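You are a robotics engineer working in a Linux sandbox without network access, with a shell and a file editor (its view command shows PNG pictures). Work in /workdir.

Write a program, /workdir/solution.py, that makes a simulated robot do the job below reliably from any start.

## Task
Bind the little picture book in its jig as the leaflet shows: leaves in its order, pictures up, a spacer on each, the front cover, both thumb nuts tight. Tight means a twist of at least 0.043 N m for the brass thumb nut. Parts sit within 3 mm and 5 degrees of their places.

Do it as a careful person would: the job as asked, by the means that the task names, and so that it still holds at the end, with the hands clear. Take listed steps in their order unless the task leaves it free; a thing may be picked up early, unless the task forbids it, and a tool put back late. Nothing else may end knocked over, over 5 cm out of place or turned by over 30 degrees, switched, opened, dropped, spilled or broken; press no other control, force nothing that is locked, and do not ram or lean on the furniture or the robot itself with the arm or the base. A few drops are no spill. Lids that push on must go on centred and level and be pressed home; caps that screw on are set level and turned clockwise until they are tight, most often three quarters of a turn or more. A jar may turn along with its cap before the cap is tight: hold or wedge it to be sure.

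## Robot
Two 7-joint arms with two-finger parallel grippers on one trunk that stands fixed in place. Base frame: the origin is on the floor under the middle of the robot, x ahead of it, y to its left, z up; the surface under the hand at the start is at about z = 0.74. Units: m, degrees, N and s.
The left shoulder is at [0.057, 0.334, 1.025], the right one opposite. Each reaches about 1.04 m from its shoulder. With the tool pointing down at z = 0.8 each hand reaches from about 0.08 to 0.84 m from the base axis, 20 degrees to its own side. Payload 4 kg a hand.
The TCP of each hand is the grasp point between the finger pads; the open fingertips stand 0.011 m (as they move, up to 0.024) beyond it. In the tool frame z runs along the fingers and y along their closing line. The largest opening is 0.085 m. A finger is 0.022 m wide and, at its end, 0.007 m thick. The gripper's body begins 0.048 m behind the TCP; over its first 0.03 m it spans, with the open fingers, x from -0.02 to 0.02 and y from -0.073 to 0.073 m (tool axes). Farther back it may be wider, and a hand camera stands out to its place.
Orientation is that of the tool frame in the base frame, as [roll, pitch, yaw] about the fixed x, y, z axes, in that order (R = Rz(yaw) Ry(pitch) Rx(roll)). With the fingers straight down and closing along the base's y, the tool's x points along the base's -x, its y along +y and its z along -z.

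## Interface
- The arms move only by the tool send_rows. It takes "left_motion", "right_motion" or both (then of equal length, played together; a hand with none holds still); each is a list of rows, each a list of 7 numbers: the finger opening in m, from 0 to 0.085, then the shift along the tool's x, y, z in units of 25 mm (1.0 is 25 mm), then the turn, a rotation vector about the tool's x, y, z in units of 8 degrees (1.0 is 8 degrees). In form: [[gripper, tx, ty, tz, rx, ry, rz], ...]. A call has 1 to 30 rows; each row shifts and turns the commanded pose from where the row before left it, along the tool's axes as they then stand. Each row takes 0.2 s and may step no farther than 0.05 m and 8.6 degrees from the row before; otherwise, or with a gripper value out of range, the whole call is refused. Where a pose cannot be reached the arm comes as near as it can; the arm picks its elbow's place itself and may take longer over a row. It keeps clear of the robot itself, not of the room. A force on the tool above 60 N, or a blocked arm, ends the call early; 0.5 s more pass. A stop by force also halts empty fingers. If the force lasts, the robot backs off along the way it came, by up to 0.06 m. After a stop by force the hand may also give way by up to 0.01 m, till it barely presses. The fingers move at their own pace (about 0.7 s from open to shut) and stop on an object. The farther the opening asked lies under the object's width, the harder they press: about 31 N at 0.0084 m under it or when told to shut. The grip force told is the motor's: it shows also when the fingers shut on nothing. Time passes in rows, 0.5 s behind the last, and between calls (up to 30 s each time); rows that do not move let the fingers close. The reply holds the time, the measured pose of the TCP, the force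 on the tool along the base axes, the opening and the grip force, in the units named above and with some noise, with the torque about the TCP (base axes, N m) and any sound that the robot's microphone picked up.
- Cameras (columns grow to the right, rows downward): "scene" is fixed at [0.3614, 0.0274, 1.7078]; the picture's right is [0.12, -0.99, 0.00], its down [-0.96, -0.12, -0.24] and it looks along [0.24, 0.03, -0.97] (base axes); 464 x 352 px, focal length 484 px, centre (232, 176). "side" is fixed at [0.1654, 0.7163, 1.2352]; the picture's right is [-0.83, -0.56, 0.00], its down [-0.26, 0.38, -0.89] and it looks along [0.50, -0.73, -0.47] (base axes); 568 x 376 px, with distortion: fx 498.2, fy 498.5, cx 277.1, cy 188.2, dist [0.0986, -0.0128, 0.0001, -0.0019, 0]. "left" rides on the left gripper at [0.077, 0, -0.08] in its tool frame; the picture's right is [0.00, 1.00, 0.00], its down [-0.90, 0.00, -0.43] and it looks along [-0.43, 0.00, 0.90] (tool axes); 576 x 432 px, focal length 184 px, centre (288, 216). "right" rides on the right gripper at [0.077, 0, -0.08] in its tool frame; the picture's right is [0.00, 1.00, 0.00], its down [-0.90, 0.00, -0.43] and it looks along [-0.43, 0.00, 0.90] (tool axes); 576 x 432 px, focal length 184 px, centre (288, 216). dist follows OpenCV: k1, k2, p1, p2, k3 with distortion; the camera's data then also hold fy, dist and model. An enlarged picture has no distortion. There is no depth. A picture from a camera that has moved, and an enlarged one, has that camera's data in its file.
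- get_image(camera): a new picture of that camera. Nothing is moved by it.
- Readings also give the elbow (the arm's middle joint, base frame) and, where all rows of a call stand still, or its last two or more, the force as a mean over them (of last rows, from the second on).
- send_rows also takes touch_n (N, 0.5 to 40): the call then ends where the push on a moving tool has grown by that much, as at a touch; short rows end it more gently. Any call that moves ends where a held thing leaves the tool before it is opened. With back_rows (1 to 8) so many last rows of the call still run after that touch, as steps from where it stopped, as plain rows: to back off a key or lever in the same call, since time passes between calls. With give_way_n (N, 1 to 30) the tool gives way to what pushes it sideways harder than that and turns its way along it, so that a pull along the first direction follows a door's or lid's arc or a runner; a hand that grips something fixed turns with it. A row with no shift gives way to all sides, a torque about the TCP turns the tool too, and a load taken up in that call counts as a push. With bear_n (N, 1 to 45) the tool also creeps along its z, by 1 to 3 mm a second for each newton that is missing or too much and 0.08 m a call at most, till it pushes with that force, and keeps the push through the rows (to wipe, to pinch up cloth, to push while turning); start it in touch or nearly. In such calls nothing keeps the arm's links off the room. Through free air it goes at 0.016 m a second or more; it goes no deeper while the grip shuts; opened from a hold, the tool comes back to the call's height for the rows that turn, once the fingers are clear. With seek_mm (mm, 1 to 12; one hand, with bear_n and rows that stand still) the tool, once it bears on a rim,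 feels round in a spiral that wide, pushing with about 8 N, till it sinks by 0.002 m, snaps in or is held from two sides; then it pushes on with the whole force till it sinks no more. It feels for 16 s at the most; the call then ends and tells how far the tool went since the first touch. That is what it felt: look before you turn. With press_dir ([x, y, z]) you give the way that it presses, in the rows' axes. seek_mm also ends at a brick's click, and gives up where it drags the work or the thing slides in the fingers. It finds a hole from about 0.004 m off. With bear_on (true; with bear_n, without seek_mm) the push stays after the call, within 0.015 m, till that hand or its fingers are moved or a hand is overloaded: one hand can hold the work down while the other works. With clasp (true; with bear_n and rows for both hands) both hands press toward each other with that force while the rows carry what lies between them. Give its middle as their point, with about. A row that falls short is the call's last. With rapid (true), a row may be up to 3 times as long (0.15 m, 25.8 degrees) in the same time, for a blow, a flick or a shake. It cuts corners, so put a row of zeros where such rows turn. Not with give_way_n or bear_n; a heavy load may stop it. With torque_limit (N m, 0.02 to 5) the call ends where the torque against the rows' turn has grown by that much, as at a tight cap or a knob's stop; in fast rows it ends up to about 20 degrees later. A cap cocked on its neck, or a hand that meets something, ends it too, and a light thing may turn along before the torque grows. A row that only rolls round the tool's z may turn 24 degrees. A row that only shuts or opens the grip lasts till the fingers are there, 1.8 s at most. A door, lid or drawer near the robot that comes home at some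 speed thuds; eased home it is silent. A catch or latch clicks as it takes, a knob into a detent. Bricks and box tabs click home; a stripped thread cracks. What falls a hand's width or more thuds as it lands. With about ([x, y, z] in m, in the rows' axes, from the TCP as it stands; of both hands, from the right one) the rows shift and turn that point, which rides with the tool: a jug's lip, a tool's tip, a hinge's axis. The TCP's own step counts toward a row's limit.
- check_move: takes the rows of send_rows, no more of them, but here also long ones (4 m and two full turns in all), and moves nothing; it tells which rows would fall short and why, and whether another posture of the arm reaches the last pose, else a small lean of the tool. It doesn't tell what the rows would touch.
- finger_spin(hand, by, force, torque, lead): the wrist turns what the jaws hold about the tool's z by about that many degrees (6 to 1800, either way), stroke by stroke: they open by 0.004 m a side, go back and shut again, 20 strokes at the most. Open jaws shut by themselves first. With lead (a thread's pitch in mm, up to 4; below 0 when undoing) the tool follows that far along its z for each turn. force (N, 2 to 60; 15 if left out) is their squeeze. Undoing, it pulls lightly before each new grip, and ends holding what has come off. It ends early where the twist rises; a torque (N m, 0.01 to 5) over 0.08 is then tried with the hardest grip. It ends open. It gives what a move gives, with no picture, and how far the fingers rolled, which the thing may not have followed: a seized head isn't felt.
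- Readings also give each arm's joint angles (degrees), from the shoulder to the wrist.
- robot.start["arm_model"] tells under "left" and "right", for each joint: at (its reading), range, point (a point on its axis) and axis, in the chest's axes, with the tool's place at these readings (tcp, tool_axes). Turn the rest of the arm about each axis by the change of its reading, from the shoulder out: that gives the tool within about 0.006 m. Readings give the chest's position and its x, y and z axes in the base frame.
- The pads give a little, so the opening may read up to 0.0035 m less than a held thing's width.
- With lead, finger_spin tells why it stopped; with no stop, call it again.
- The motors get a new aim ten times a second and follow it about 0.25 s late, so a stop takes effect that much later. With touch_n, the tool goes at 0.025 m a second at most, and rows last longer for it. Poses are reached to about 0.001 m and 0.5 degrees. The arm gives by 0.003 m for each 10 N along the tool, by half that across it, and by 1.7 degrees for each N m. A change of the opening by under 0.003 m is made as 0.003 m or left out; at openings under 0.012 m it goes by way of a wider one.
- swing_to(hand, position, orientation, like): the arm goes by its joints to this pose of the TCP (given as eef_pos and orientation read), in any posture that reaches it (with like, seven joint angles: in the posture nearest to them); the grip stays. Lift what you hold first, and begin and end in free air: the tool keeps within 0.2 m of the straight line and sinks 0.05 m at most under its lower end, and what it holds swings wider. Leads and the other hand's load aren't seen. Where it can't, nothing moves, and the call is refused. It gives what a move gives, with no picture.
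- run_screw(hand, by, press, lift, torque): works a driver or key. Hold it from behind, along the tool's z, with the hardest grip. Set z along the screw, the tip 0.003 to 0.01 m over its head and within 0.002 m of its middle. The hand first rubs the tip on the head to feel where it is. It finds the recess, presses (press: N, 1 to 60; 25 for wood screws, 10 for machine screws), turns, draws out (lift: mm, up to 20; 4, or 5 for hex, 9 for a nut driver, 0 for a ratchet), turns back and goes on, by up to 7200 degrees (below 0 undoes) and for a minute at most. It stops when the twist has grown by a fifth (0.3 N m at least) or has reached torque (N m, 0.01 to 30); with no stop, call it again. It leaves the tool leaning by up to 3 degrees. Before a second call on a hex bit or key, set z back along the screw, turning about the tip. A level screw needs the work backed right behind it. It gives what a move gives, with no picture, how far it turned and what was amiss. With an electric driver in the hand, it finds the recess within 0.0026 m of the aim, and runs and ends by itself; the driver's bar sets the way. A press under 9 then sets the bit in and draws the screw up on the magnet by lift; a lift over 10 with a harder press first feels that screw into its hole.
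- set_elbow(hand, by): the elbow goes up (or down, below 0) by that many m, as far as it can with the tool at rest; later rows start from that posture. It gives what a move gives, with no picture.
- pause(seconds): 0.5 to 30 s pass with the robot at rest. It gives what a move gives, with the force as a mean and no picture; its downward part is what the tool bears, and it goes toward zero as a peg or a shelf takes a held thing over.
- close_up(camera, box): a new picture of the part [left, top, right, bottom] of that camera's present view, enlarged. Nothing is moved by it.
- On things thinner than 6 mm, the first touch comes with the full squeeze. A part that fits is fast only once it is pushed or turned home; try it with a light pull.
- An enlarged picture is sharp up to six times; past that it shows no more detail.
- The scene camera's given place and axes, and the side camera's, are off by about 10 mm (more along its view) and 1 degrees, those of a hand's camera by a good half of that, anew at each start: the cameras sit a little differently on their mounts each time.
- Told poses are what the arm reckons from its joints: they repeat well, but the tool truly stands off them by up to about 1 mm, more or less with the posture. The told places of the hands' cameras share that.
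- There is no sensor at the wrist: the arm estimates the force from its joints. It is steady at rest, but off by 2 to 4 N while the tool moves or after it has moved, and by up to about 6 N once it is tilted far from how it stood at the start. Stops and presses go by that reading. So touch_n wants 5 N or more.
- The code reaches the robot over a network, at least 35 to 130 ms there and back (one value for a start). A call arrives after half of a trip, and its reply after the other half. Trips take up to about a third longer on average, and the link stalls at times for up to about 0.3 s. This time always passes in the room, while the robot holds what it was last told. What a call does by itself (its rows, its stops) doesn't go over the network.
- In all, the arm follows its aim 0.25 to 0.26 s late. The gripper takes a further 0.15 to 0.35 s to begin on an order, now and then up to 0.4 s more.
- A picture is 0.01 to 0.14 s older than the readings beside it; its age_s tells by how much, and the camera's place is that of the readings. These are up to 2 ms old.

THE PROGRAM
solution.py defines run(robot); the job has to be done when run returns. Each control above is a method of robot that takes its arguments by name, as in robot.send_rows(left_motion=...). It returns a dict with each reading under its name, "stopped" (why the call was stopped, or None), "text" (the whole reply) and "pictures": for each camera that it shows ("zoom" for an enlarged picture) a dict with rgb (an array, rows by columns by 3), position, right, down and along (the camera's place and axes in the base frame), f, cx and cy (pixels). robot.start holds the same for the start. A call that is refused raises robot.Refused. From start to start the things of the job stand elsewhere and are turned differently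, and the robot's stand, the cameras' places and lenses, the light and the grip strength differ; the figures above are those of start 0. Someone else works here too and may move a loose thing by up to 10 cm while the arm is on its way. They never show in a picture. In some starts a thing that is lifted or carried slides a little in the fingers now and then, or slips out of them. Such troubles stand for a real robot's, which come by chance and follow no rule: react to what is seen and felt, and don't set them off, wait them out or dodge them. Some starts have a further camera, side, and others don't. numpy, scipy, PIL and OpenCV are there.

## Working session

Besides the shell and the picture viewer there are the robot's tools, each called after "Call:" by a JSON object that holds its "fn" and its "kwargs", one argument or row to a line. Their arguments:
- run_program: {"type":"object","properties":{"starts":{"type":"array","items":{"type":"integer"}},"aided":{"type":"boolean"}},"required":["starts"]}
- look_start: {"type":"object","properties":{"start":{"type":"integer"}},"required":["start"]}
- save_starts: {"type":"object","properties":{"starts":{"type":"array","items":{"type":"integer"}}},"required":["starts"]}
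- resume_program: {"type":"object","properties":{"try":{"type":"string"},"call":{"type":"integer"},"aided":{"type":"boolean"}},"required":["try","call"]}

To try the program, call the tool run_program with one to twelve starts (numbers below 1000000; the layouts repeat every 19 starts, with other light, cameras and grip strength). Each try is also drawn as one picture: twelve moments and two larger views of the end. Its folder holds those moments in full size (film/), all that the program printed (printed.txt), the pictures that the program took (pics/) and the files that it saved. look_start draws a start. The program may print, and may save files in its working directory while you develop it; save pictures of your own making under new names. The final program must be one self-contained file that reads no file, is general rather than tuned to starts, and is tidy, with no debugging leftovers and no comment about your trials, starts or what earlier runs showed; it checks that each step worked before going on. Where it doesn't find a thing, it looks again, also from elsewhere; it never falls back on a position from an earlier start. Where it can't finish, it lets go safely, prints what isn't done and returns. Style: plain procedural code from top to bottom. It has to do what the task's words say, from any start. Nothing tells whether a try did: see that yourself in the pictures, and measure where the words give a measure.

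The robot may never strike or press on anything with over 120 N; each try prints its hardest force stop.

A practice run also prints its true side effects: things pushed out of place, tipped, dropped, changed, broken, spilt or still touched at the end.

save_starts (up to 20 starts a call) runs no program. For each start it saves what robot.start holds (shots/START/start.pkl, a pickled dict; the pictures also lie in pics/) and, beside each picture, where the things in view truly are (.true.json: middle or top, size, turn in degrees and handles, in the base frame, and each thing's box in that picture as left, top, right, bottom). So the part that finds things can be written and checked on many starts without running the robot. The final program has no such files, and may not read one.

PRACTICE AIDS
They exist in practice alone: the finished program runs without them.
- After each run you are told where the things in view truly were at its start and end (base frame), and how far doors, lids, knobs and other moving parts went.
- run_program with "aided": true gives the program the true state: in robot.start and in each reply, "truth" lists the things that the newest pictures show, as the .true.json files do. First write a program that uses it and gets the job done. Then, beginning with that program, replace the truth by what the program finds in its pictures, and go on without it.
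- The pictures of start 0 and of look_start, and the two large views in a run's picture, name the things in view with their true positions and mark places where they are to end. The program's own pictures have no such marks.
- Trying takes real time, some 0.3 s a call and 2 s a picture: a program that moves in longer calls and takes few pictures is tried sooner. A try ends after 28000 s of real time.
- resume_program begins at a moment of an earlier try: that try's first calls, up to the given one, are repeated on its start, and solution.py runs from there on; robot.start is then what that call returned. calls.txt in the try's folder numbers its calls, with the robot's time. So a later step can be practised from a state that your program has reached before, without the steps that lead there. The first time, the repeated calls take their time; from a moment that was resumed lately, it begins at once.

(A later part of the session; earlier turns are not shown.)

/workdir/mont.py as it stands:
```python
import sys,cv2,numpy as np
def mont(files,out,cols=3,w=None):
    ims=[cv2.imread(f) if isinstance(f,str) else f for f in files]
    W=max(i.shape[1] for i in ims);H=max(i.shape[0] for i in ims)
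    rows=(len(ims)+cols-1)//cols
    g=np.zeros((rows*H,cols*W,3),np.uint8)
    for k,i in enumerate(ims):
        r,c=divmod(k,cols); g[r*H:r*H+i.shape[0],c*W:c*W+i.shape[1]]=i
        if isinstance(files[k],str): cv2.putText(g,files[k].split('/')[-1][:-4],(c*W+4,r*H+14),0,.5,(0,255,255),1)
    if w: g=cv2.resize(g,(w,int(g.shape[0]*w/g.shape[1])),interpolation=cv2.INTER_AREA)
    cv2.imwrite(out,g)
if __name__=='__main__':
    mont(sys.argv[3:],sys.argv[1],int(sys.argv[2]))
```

```bash
cd /workdir && python3 mont.py /tmp/m.png 3 runs/034_start27/fits/187.jpg runs/034_start27/fits/343.jpg runs/034_start33/fits/172.jpg runs/034_start36/fits/082.jpg runs/034_start27/fits/086.jpg runs/034_start27/fits/159.jpg; grep -n "mv l" runs/034_start36/log.txt | awk -F'#' '{split($2,a," "); if ((a[1]>=222 && a[1]<=230)|| (a[1]>=300 && a[1]<=358) || (a[1]>=468 && a[1]<=476)) print}' | cut -c1-170 | head -60
```

```text
263: 250.0 #223   mv l 5 (597.9 70.6 828.5|169.9 -6.0 -30.9) err [-0.64 -0.43 -0.45] F [-0.1, 0.1, 0.6] w 0.0633 0.0  
264: 250.8 #224   mv l 1 (598.5 70.5 821.3|169.8 -6.0 -30.9) err [-0.04 -0.53 -0.19] F [-0.3, 0.0, 1.6] w 0.0633 0.1  
266: 251.6 #226   mv l 1 (597.8 73.5 800.9|169.6 -6.1 -30.9) err [-0.27 -0.36  2.96] F [-1.6, -0.6, 5.8] w 0.0637 1.2  
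267: 252.7 #227   mv l 3 (596.6 71.1 799.1|169.2 -6.9 -30.8) err [-1.47 -2.76  9.16] F [-6.2, 0.0, 16.3] w 0.0651 6.9  
268: 254.6 #228   mv l 4 (597.2 73.8 781.2|170.5 -5.6 -31.0) err [-0.87 -0.06 -8.74] F [-4.1, -4.5, 4.0] w 0.0644 4.1  
269: 255.7 #229   mv l 3 (599.7 77.1 788.8|170.6 -5.4 -30.5) err [ 1.63  3.24 -1.14] F [-1.0, -2.0, -1.2] w 0.0637 0.4  
272: 256.7 #230   mv l 2 (599.8 77.0 789.1|170.7 -5.5 -30.4) err [ 0.1 -0.1  0.3] F [-0.5, -1.3, -0.5] w 0.0633 0.1  
351: 339.1 #300   mv l 1 (538.5 139.3 816.4|180.0 -0.2 -13.4) err [-0.06  0.43 -0.2 ] F [-0.6, -0.5, 1.0] w 0.0633 0.1  
353: 340.0 #302   mv l 1 (539.0 139.4 793.4|180.0 -0.2 -13.4) err [0.31 0.65 0.21] F [0.1, 0.1, 0.6] w 0.0633 0.1  
354: 341.1 #303   mv l 3 (539.2 139.0 784.7|180.0 -0.2 -13.4) err [ 0.51  0.25 -0.49] F [-0.5, 0.4, -0.1] w 0.0633 0.0  
355: 342.7 #304   mv l 5 (538.9 138.4 771.0|180.0 -0.2 -13.0) err [ 0.66 -0.12 -0.64] F [-1.3, 0.5, 0.6] w 0.0633 0.0 {'touch_n': 6} 
356: 344.0 #305   mv l 2 (538.6 138.5 772.0|180.0 -0.1 -12.9) err [ 0.29 -0.01  0.43] F [-1.0, 0.5, 0.7] w 0.0559 19.7  
357: 345.2 #306   mv l 3 (538.4 138.6 791.7|180.0 -0.2 -12.9) err [0.06 0.09 0.09] F [-0.5, 0.2, -1.8] w 0.0559 19.3  
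359: 346.2 #308   mv l 2 (538.2 139.1 824.8|180.0 -0.1 -12.9) err [-0.14  0.58 -0.86] F [-1.8, -0.7, -1.1] w 0.0559 19.5  
360: 348.9 #309   mv l 10 (610.9 14.2 825.7|-179.5 -0.1 -90.1) err [-0.15  0.66 -0.  ] F [-1.0, 0.7, 0.2] w 0.0559 19.0  
361: 349.6 #310   mv l 1 (611.5 13.8 819.2|-179.5 -0.2 -90.1) err [0.45 0.26 0.11] F [-0.7, 0.1, 1.1] w 0.0559 18.8  
364: 350.7 #313   mv l 1 (610.4 14.2 819.0|-179.6 -0.2 -90.1) err [-0.04  0.46 -0.04] F [-0.7, -0.7, -0.4] w 0.0559 18.7  
365: 351.8 #314   mv l 3 (610.0 13.8 813.3|-179.6 -0.2 -90.1) err [-0.44  0.06  0.76] F [-0.2, -0.4, 2.3] w 0.0559 19.1  
366: 353.1 #315   mv l 11 (610.2 13.9 812.1|-179.6 -0.3 -90.1) err [-0.63  0.21 29.57] F [-0.4, -0.4, 0.5] w 0.0559 19.3 {'touch_n': 6} stopped in row 3 (left hand): the 
368: 353.9 #317   mv l 1 (610.4 13.9 826.8|-179.5 -0.3 -90.0) err [0.2 0.  1. ] F [-0.4, -1.7, -1.1] w 0.0559 18.8  
369: 354.6 #318   mv l 1 (610.8 13.4 827.2|-179.5 -2.7 -90.5) err [ 0.34 -1.06  0.91] F [-0.4, -1.2, -0.1] w 0.0559 19.3  
370: 355.4 #319   mv l 1 (610.5 14.5 819.1|-179.5 -2.8 -90.4) err [0.04 0.04 0.24] F [-0.9, -0.7, -0.3] w 0.0559 19.4  
373: 356.3 #322   mv l 1 (610.8 14.8 818.6|-179.5 -2.8 -90.3) err [ 0.57 -0.01  0.41] F [-1.2, -0.7, 0.0] w 0.0559 19.2  
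374: 357.4 #323   mv l 3 (610.6 14.4 812.8|-179.5 -2.7 -90.3) err [ 0.37 -0.41  1.11] F [-1.8, -1.0, 1.2] w 0.0559 19.5  
375: 358.7 #324   mv l 11 (610.8 14.6 811.7|-179.5 -2.6 -90.3) err [ 0.9  -0.57 29.98] F [-0.7, -0.7, -0.1] w 0.0559 19.3 {'touch_n': 6} stopped in row 4 (left hand): the
377: 359.5 #326   mv l 1 (610.4 14.6 825.9|-179.4 -2.6 -90.3) err [-0.4   0.   -0.34] F [0.9, -0.4, -1.3] w 0.0559 19.3  
378: 360.3 #327   mv l 1 (609.5 16.0 827.5|-179.0 -5.9 -90.3) err [-0.74  0.48  0.74] F [-1.7, -1.0, 0.5] w 0.0559 19.7  
379: 361.0 #328   mv l 1 (610.2 15.9 817.8|-179.0 -5.9 -90.3) err [-0.04  0.38 -0.1 ] F [-1.3, -0.2, 1.2] w 0.0559 19.3  
382: 362.0 #331   mv l 1 (608.9 15.1 817.1|-179.5 -5.7 -90.3) err [-1.08 -0.93 -0.46] F [-0.8, -0.3, 0.8] w 0.0559 19.0  
383: 363.2 #332   mv l 3 (609.9 16.2 812.5|-179.4 -5.6 -90.2) err [-0.08  0.17  1.44] F [-2.0, -0.3, 3.6] w 0.0559 19.3  
384: 365.0 #333   mv l 10 (610.7 16.4 801.7|-179.3 -5.7 -90.2) err [ 0.65  0.53 20.43] F [-1.9, 0.5, 2.5] w 0.0559 19.1 {'touch_n': 6} stopped in row 7 (left hand): the f
386: 366.2 #335   mv l 2 (609.8 16.5 836.7|-179.3 -5.7 -90.3) err [-0.9   0.1  -0.37] F [-1.3, -1.1, -1.2] w 0.0559 19.1  
387: 367.3 #336   mv l 2 (608.9 18.4 827.9|-179.4 -19.7 -90.2) err [-1.06  0.1  -0.24] F [-0.7, -0.4, 0.2] w 0.0559 18.9  
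388: 368.1 #337   mv l 1 (609.7 18.3 814.8|-179.4 -19.6 -90.2) err [-0.26  0.   -0.46] F [-0.3, -0.6, 0.4] w 0.0559 19.0  
391: 369.0 #340   mv l 1 (608.9 18.7 827.8|-179.4 -19.6 -90.3) err [-1.04  0.4  -0.34] F [-0.4, -0.5, -1.7] w 0.0559 19.3  
392: 369.9 #341   mv l 2 (609.7 49.0 829.1|-179.3 -21.1 -90.2) err [-0.27 -0.01  0.89] F [-1.7, -1.8, -1.0] w 0.0559 19.5  
393: 370.8 #342   mv l 1 (609.8 48.8 814.2|-179.2 -21.1 -90.3) err [-0.17 -0.21  0.02] F [-0.2, -1.1, 0.7] w 0.0559 19.6  
396: 371.9 #345   mv l 2 (608.9 18.6 813.2|-179.3 -21.0 -90.2) err [-0.85  0.02 -0.82] F [-1.1, 0.9, -0.3] w 0.0559 19.1  
397: 373.0 #346   mv l 3 (609.3 18.4 808.9|-179.4 -21.0 -90.2) err [-0.45 -0.18  1.38] F [-1.7, -0.6, 3.7] w 0.0559 19.6  
398: 374.9 #347   mv l 9 (610.1 18.1 797.2|-179.3 -21.2 -90.2) err [-0.05 -0.64 14.41] F [0.3, -0.7, 1.1] w 0.0559 19.7 {'touch_n': 6} stopped in row 7 (left hand): the f
400: 376.0 #349   mv l 2 (609.8 18.0 834.7|-179.3 -21.1 -90.2) err [-0.3  -0.1   0.11] F [0.4, 0.5, -2.1] w 0.0559 19.5  
401: 377.1 #350   mv l 2 (608.7 21.9 828.2|-178.4 -35.0 -90.7) err [-0.97  0.39  0.28] F [-0.6, -0.8, -0.7] w 0.0559 18.9  
402: 377.8 #351   mv l 1 (609.3 22.2 811.8|-178.4 -34.9 -90.7) err [-0.37  0.69  0.23] F [0.4, -1.4, -0.1] w 0.0559 19.3  
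405: 378.7 #354   mv l 1 (608.7 22.8 809.5|-178.3 -36.9 -90.9) err [-0.4   0.65  0.21] F [0.4, -1.8, 0.4] w 0.0559 19.2  
406: 379.9 #355   mv l 3 (608.8 22.1 804.6|-178.3 -36.7 -90.9) err [-0.3  -0.05  1.81] F [-0.9, 0.0, 4.0] w 0.0559 19.9  
407: 381.7 #356   mv l 7 (609.8 22.2 793.2|-178.3 -36.9 -90.9) err [ 0.42  0.01 10.96] F [-0.5, 0.5, 1.3] w 0.0559 19.0 {'touch_n': 6} stopped in row 6 (left hand): the f
412: 382.8 #358   mv l 2 (608.9 22.4 830.7|-178.2 -36.7 -90.9) err [-0.9   0.2  -0.36] F [-0.6, -0.4, -2.6] w 0.0559 19.2  
531: 504.4 #468   mv l 5 (535.4 138.4 771.2|180.0 0.2 -13.2) err [-0.3  -0.66 -0.37] F [0.6, -0.4, 0.6] w 0.0633 0.0 {'touch_n': 6} 
532: 505.8 #469   mv l 2 (535.4 138.5 771.2|-179.9 0.1 -13.2) err [-0.27 -0.5  -0.33] F [0.5, -0.4, 0.7] w 0.0559 19.9  
533: 507.1 #470   mv l 3 (535.6 138.5 792.2|180.0 0.1 -13.2) err [-0.05 -0.45  0.7 ] F [-0.6, -0.5, -1.1] w 0.0559 19.5  
535: 508.1 #472   mv l 2 (535.7 138.8 825.8|-180.0 0.1 -13.1) err [ 0.06 -0.1   0.14] F [-1.0, -0.8, -0.9] w 0.0559 18.7  
536: 510.4 #473   mv l 10 (586.7 55.4 825.2|-179.8 0.0 -64.6) err [-24.42  41.55  -0.54] F [0.4, -1.5, -1.2] w 0.0559 19.2  
537: 511.1 #474   mv l 4 (587.1 54.2 825.1|-179.8 0.0 -65.1) err [-24.02  40.35  -0.64] F [0.9, -0.6, -0.4] w 0.0559 19.0  
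538: 511.9 #475   mv l 4 (587.2 54.5 825.2|-179.8 0.0 -65.1) err [-23.92  40.65  -0.54] F [0.9, -0.7, -0.3] w 0.0559 19.0  
541: 513.8 #476   mv l 7 (534.6 139.2 826.2|180.0 0.4 -12.9) err [-0.95  0.49  0.46] F [1.0, -1.2, -0.9] w 0.0559 19.5  
```

View /tmp/m.png

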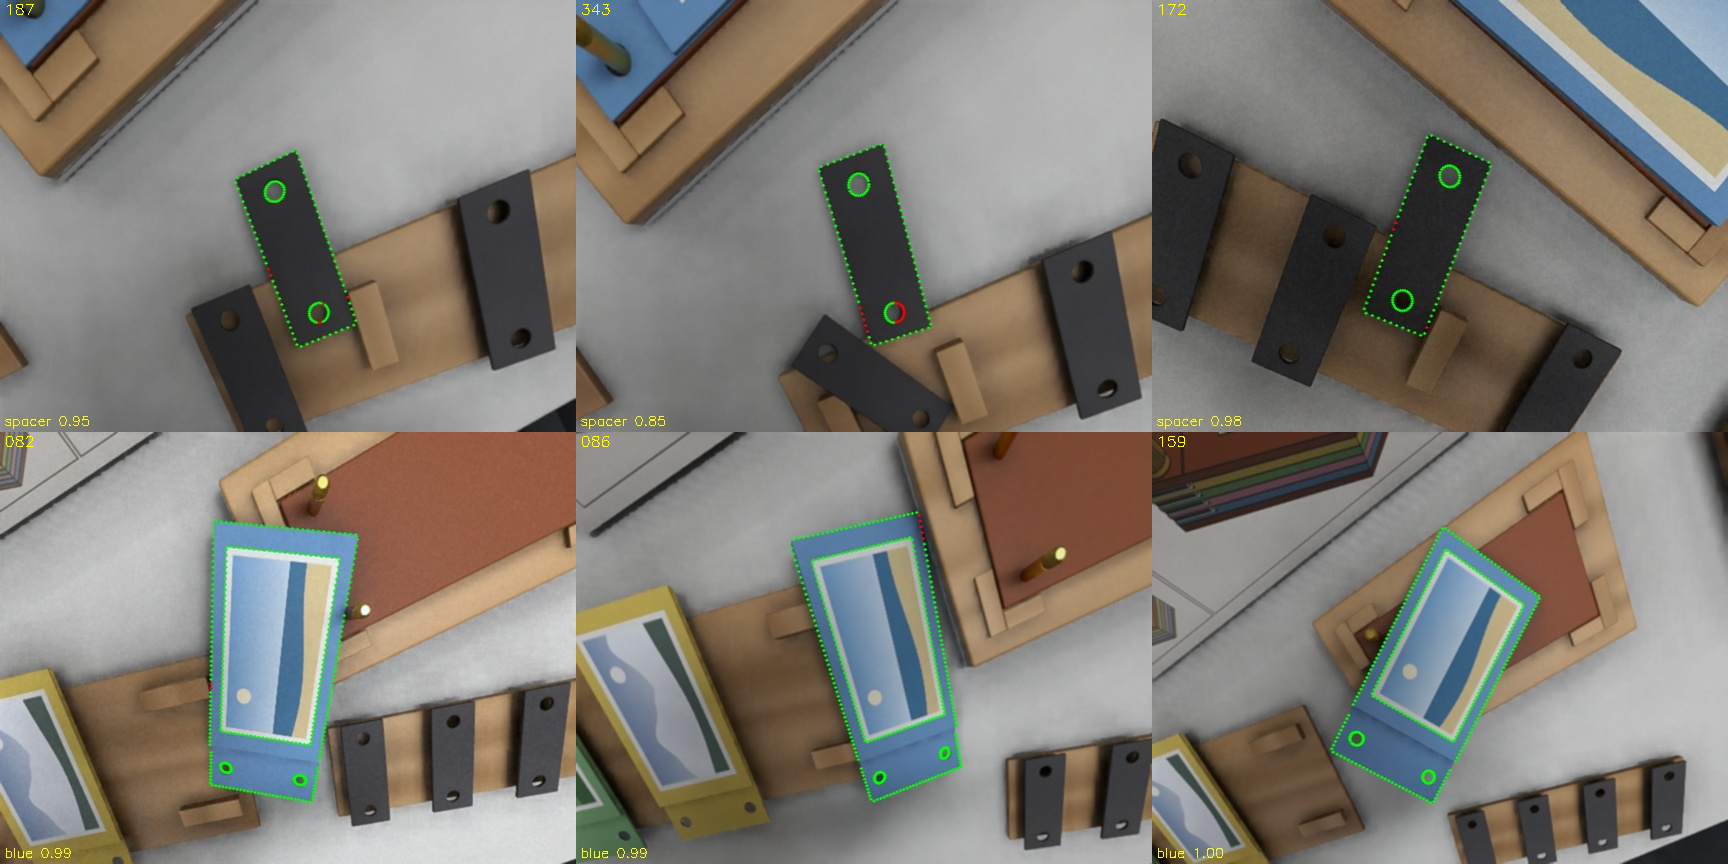

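```bash
cd /workdir && cat mk.sh && wc -l src/*.py && cat src/p1.py
```

```text
#!/bin/sh
cd /workdir; cat src/p1.py src/p2.py src/p3.py src/dbg.py $1 > solution.py; python3 -m pyflakes solution.py 2>/dev/null; python3 -c "import ast;ast.parse(open('solution.py').read())"
   75 src/dbg.py
   27 src/drop.py
   24 src/e10.py
    8 src/e11.py
   39 src/e12.py
   14 src/e13.py
   22 src/e14.py
   12 src/e15.py
   15 src/e3.py
   10 src/e4.py
   11 src/e5.py
   10 src/e6.py
   26 src/e7.py
    8 src/e8.py
   22 src/e9.py
  282 src/p1.py
  510 src/p2.py
  564 src/p3.py
  124 src/vis.py
 1803 total
"""Bind the picture book in its jig, guided by the two hand cameras.

Poses are 4 x 4 matrices in metres; the sizes of the parts are in millimetres.
A flat part's frame lies on its underside midway between its holes, with x toward
the punched end. The jig's frame is that of a leaf lying on the back cover.
A nut's frame lies in the middle of its open end.
"""
from itertools import product
from types import SimpleNamespace

import cv2
import numpy as np
from numpy.linalg import inv, norm
from scipy.optimize import least_squares
from scipy.spatial.transform import Rotation

MM = 0.001
TABLE = 0.74
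REST = TABLE + 0.014
HANDS = ("left", "right")
SIDE = {"left": 1, "right": -1}
MID_HEADING = {"left": -50, "right": 50}    # camera direction at the middle of the last joint's range
REACH = 0.728                               # shoulder to wrist, with the elbow still bent
CLEAR = TABLE + 0.062                       # just above the posts and nuts

LEAVES = ("blue", "pink", "green", "yellow")
NAMES = {"jig": "jig", "spacer": "spacer", "cover": "front cover", "nut": "thumb nut",
         **{colour: colour + " leaf" for colour in LEAVES}}
NEAR, FAR, STEP, HALF = 11.0, -105.0, -12.0, 28.0
HOLE_Y, HOLE_R = 20.0, 3.25
STUB, LEAF, SPACER, COVER = 2.0, 4.5, 2.2, 4.0
SPACER_HALF = 10.5
STACK = len(LEAVES) * LEAF
PICTURE = (-97.3, -21.0, 22.6)
LABEL = (-92.4, -30.0, 13.1)
JIG = (-122.7, 28.7, 44.8)
JIG_TOP, JIG_FOOT = -4.0, -17.0
POST_R, POST_TOP = 2.5, 29.3
NUT_R, NUT_H = 6.8, 12.0
PITCH, THREAD = 0.8, 4.8                    # a nut's travel in one turn, and from the tip down to the cover
SEATED = 3.2                                # the most that a nut on the cover can seem to be above it
TIGHT = 0.08                                # N m, well over what the job asks
STROKE = 96                                 # degrees that a leaning hand turns a nut at a time
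PAD = 11.0                                  # half the width of a finger

# Log chromaticity of each material against the white table.
TINT = {
    "blue": (-0.30, 0.02, 0.28), "pink": (0.16, -0.15, -0.01), "green": (-0.09, 0.20, -0.11),
    "yellow": (0.29, 0.18, -0.47), "cover": (0.45, -0.05, -0.40), "jig": (0.24, 0.04, -0.28),
    "nut": (0.40, 0.19, -0.59), "spacer": (0.0, 0.0, 0.0),
}

S = SimpleNamespace()


class Setback(Exception):
    """A step did not work as planned."""


# ---------------------------------------------------------------- geometry

def pose(R=np.eye(3), p=(0, 0, 0)):
    T = np.eye(4)
    T[:3, :3], T[:3, 3] = R, p
    return T


def shift(x=0.0, y=0.0, z=0.0):
    return pose(p=(x, y, z))


def rot(axis, degrees):
    return Rotation.from_euler(axis, degrees, degrees=True).as_matrix()


def nudge(v):
    return pose(Rotation.from_rotvec(v[3:]).as_matrix(), v[:3])


def apply(T, points):
    return np.asarray(points, float) @ T[:3, :3].T + T[:3, 3]


def grid(xs, ys, zs):
    return np.array(list(product(xs, ys, zs)), float)


def yaw_of(T):
    return np.degrees(np.arctan2(T[1, 0], T[0, 0]))


def slant(T):
    return np.degrees(np.arccos(np.clip(T[2, 2], -1, 1)))


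def level(T):
    return pose(rot("z", yaw_of(T)), T[:3, 3])


def downward(heading, lean=0.0):
    """Fingers down, the camera toward heading, the wrist leaning away from the camera."""
    return rot("z", heading) @ rot("y", -lean) @ rot("x", 180)


def heading_of(hand, T):
    heading = np.degrees(np.arctan2(T[0, 1], -T[1, 1]))
    return MID_HEADING[hand] + (heading - MID_HEADING[hand] + 180) % 360 - 180


def fingertip(opening):
    """How far the fingertips stand beyond the TCP at this opening, in mm."""
    return np.sqrt(57.15 ** 2 - (opening / MM / 2 - 5.4) ** 2) - 32.7


def fingertips(T, opening):
    half = opening / MM / 2
    return apply(T, grid((-PAD, PAD), (-half, half), [fingertip(opening)]) * MM)


def bounds(kind):
    """The box around a part, in mm."""
    if kind == "jig":
        return np.array([[JIG[0], -JIG[2], JIG_FOOT], [JIG[1], JIG[2], POST_TOP]])
    if kind == "nut":
        return np.array([[-NUT_R, -NUT_R, 0], [NUT_R, NUT_R, NUT_H]])
    if kind == "spacer":
        return np.array([[-SPACER_HALF, -HALF, 0], [SPACER_HALF, HALF, SPACER]])
    return np.array([[FAR, -HALF, 0], [NEAR, HALF, COVER if kind == "cover" else LEAF]])


def corners(kind, T, margin=0.0):
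    return apply(T, grid(*(bounds(kind) + [[-margin], [margin]]).T) * MM)


def middle(kind, T):
    return corners(kind, T).mean(0)


# ---------------------------------------------------------------- moving

def tool(hand):
    R = Rotation.from_euler("xyz", S.reading[hand + "_orientation"], degrees=True).as_matrix()
    return pose(R, S.reading[hand + "_eef_pos"])


def opening(hand):
    return S.reading[hand + "_grip_width"]


def stretch(hand, T):
    return norm(apply(T, (0, 0, -S.hand_length)) - S.shoulder[hand])


def drawn_in(hand, T):
    """This pose, drawn toward the shoulder if the arm is too short for it."""
    arm = apply(T, (0, 0, -S.hand_length)) - S.shoulder[hand]
    share = np.sqrt((REACH + 0.002) ** 2 - arm[2] ** 2) / norm(arm[:2])
    return shift(*arm[:2] * min(0.0, share - 1)) @ T


def path(hand, start, goal, step):
    """Poses along a straight line, turning the way round that the last joint allows."""
    h0, h1 = heading_of(hand, start), heading_of(hand, goal)
    R0 = rot("z", -h0) @ start[:3, :3]
    turn = Rotation.from_matrix(rot("z", -h1) @ goal[:3, :3] @ R0.T).as_rotvec()
    way = goal[:3, 3] - start[:3, 3]
    count = int(np.ceil(max(norm(way) / step, (abs(h1 - h0) + np.degrees(norm(turn))) / 8, 1)))
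    return [pose(rot("z", h0 + s * (h1 - h0)) @ Rotation.from_rotvec(s * turn).as_matrix() @ R0,
                 start[:3, 3] + s * way) for s in np.arange(1, count + 1) / count]


def follow(hand, poses, **options):
    """Send the hand through these poses; gives the reason if it stopped early."""
    for first in range(0, len(poses), 30):
        chain = [S.aim[hand]] + poses[first:first + 30]
        rows = []
        for a, b in zip(chain, chain[1:]):
            d = inv(a) @ b
            turn = Rotation.from_matrix(d[:3, :3]).as_rotvec(degrees=True)
            rows.append([float(v) for v in (S.jaw[hand], *(d[:3, 3] / 0.025), *(turn / 8))])
        S.reading = S.robot.send_rows(**{hand + "_motion": rows}, **options)
        now, goal = tool(hand), chain[-1]
        off = inv(goal) @ now
        near = norm(off[:3, 3]) < 0.003 and Rotation.from_matrix(off[:3, :3]).magnitude() < 0.03
        if S.reading["stopped"] or not near:
            S.aim[hand] = now
        else:
            S.aim[hand] = goal @ nudge(0.1 * np.r_[off[:3, 3], Rotation.from_matrix(off[:3, :3]).as_rotvec()])
        if S.reading["stopped"]:
            return S.reading["stopped"]
    return None


def move(hand, goal, step=0.027):
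    """Go to a pose through free air."""
    goal = drawn_in(hand, goal)
    for _ in range(3):
        stopped = follow(hand, [drawn_in(hand, T) for T in path(hand, S.aim[hand], goal, step)])
        if stopped:
            raise Setback(f"the {hand} hand was stopped: {stopped}")
        if norm((S.aim[hand] - goal)[:3, 3]) < 0.001 and np.abs(S.aim[hand] - goal).max() < 0.02:
            return
    raise Setback(f"the {hand} hand falls short of its aim")


def creep(hand, goal, step=0.003, touch=6):
    """Go slowly toward a pose until something is felt; gives how far short it ended."""
    stopped = follow(hand, path(hand, S.aim[hand], goal, step), touch_n=touch)
    short = norm(tool(hand)[:3, 3] - goal[:3, 3])
    if short > 0.002 and not stopped:       # the touch came so late that the arm still presses toward the goal
        S.aim[hand] = goal
        follow(hand, [tool(hand)])
    return short


def set_jaw(hand, width):
    S.jaw[hand] = float(np.clip(width, 0, 0.085))
    follow(hand, [S.aim[hand]] * 2)


def raised(hand, T, height):
    """This pose, lifted if need be till the fingertips and their load are at that height."""
    points = fingertips(T, 0.03)
    if S.held and S.held.hand == hand:
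        points = np.vstack([points, corners(S.held.kind, T @ S.held.pose)])
    return shift(z=max(0.0, height - points[:, 2].min())) @ T


def travel(hand, goal, height=CLEAR):
    """Up to a safe height, across, and down to the goal."""
    for stop in (raised(hand, S.aim[hand], height), raised(hand, goal, height), goal):
        if np.abs(stop - S.aim[hand]).max() > 0.002:
            move(hand, stop)


def steer(hand, goal, lead_in):
    """Come down on a pose from a little above; gives the aim that makes up for the joints' friction."""
    move(hand, shift(z=lead_in) @ goal)
    move(hand, goal, 0.003)
    return pose(p=goal[:3, 3] - tool(hand)[:3, 3]) @ S.aim[hand]


def parking(hand):
    return pose(downward(MID_HEADING[hand]), (0.36, 0.40 * SIDE[hand], TABLE + 0.27))


def use(hand):
    """Make room for this hand by parking the other."""
    other = HANDS[1 - HANDS.index(hand)]
    if norm(S.aim[other][:3, 3] - parking(other)[:3, 3]) > 0.01:
        travel(other, parking(other), TABLE + 0.17)


def possible(hand, T):
    """Is this pose within the arm's reach and clear of the table and the leaflet?"""
    bulk = apply(T, np.vstack([grid((60, 100), (-20, 20), (-62, -100)), grid([95], (-50, 50), [-130]),
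                               grid((-55, 20), (-30, 30), [-60]), grid([0], (-73, 73), [-30])]) * MM)
    across, _, above = apply(inv(S.leaflet), bulk).T
    return (stretch(hand, T) < REACH and abs(heading_of(hand, T) - MID_HEADING[hand]) < 150
            and bulk[:, 2].min() > TABLE + 0.03 and not np.any((abs(across) < 0.225) & (above < 0.012)))


def strain(hand, stops):
    """How awkward these poses are for an arm; infinite if one cannot be taken."""
    if not all(stretch(hand, T) < REACH for T in stops) or not all(possible(hand, T) for T in stops):
        return np.inf
    longest = max(stretch(hand, T) for T in stops)
    twist = max(abs(heading_of(hand, T) - MID_HEADING[hand]) for T in stops)
    return twist / 60 + 30 * longest + 600 * max(0.0, longest - 0.705)


def unfold(hand):
    """Park an arm with its elbow out and every joint far from its ends."""
    goal = parking(hand)
    angles = Rotation.from_matrix(goal[:3, :3]).as_euler("xyz", degrees=True)
    try:
        S.reading = S.robot.swing_to(hand=hand, position=goal[:3, 3].tolist(), orientation=angles.tolist(),
                                     like=[-60, 25, -70, 105, 25, 70, 0])
    except S.robot.Refused:
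        travel(hand, goal, TABLE + 0.2)
    S.aim[hand] = tool(hand)
```

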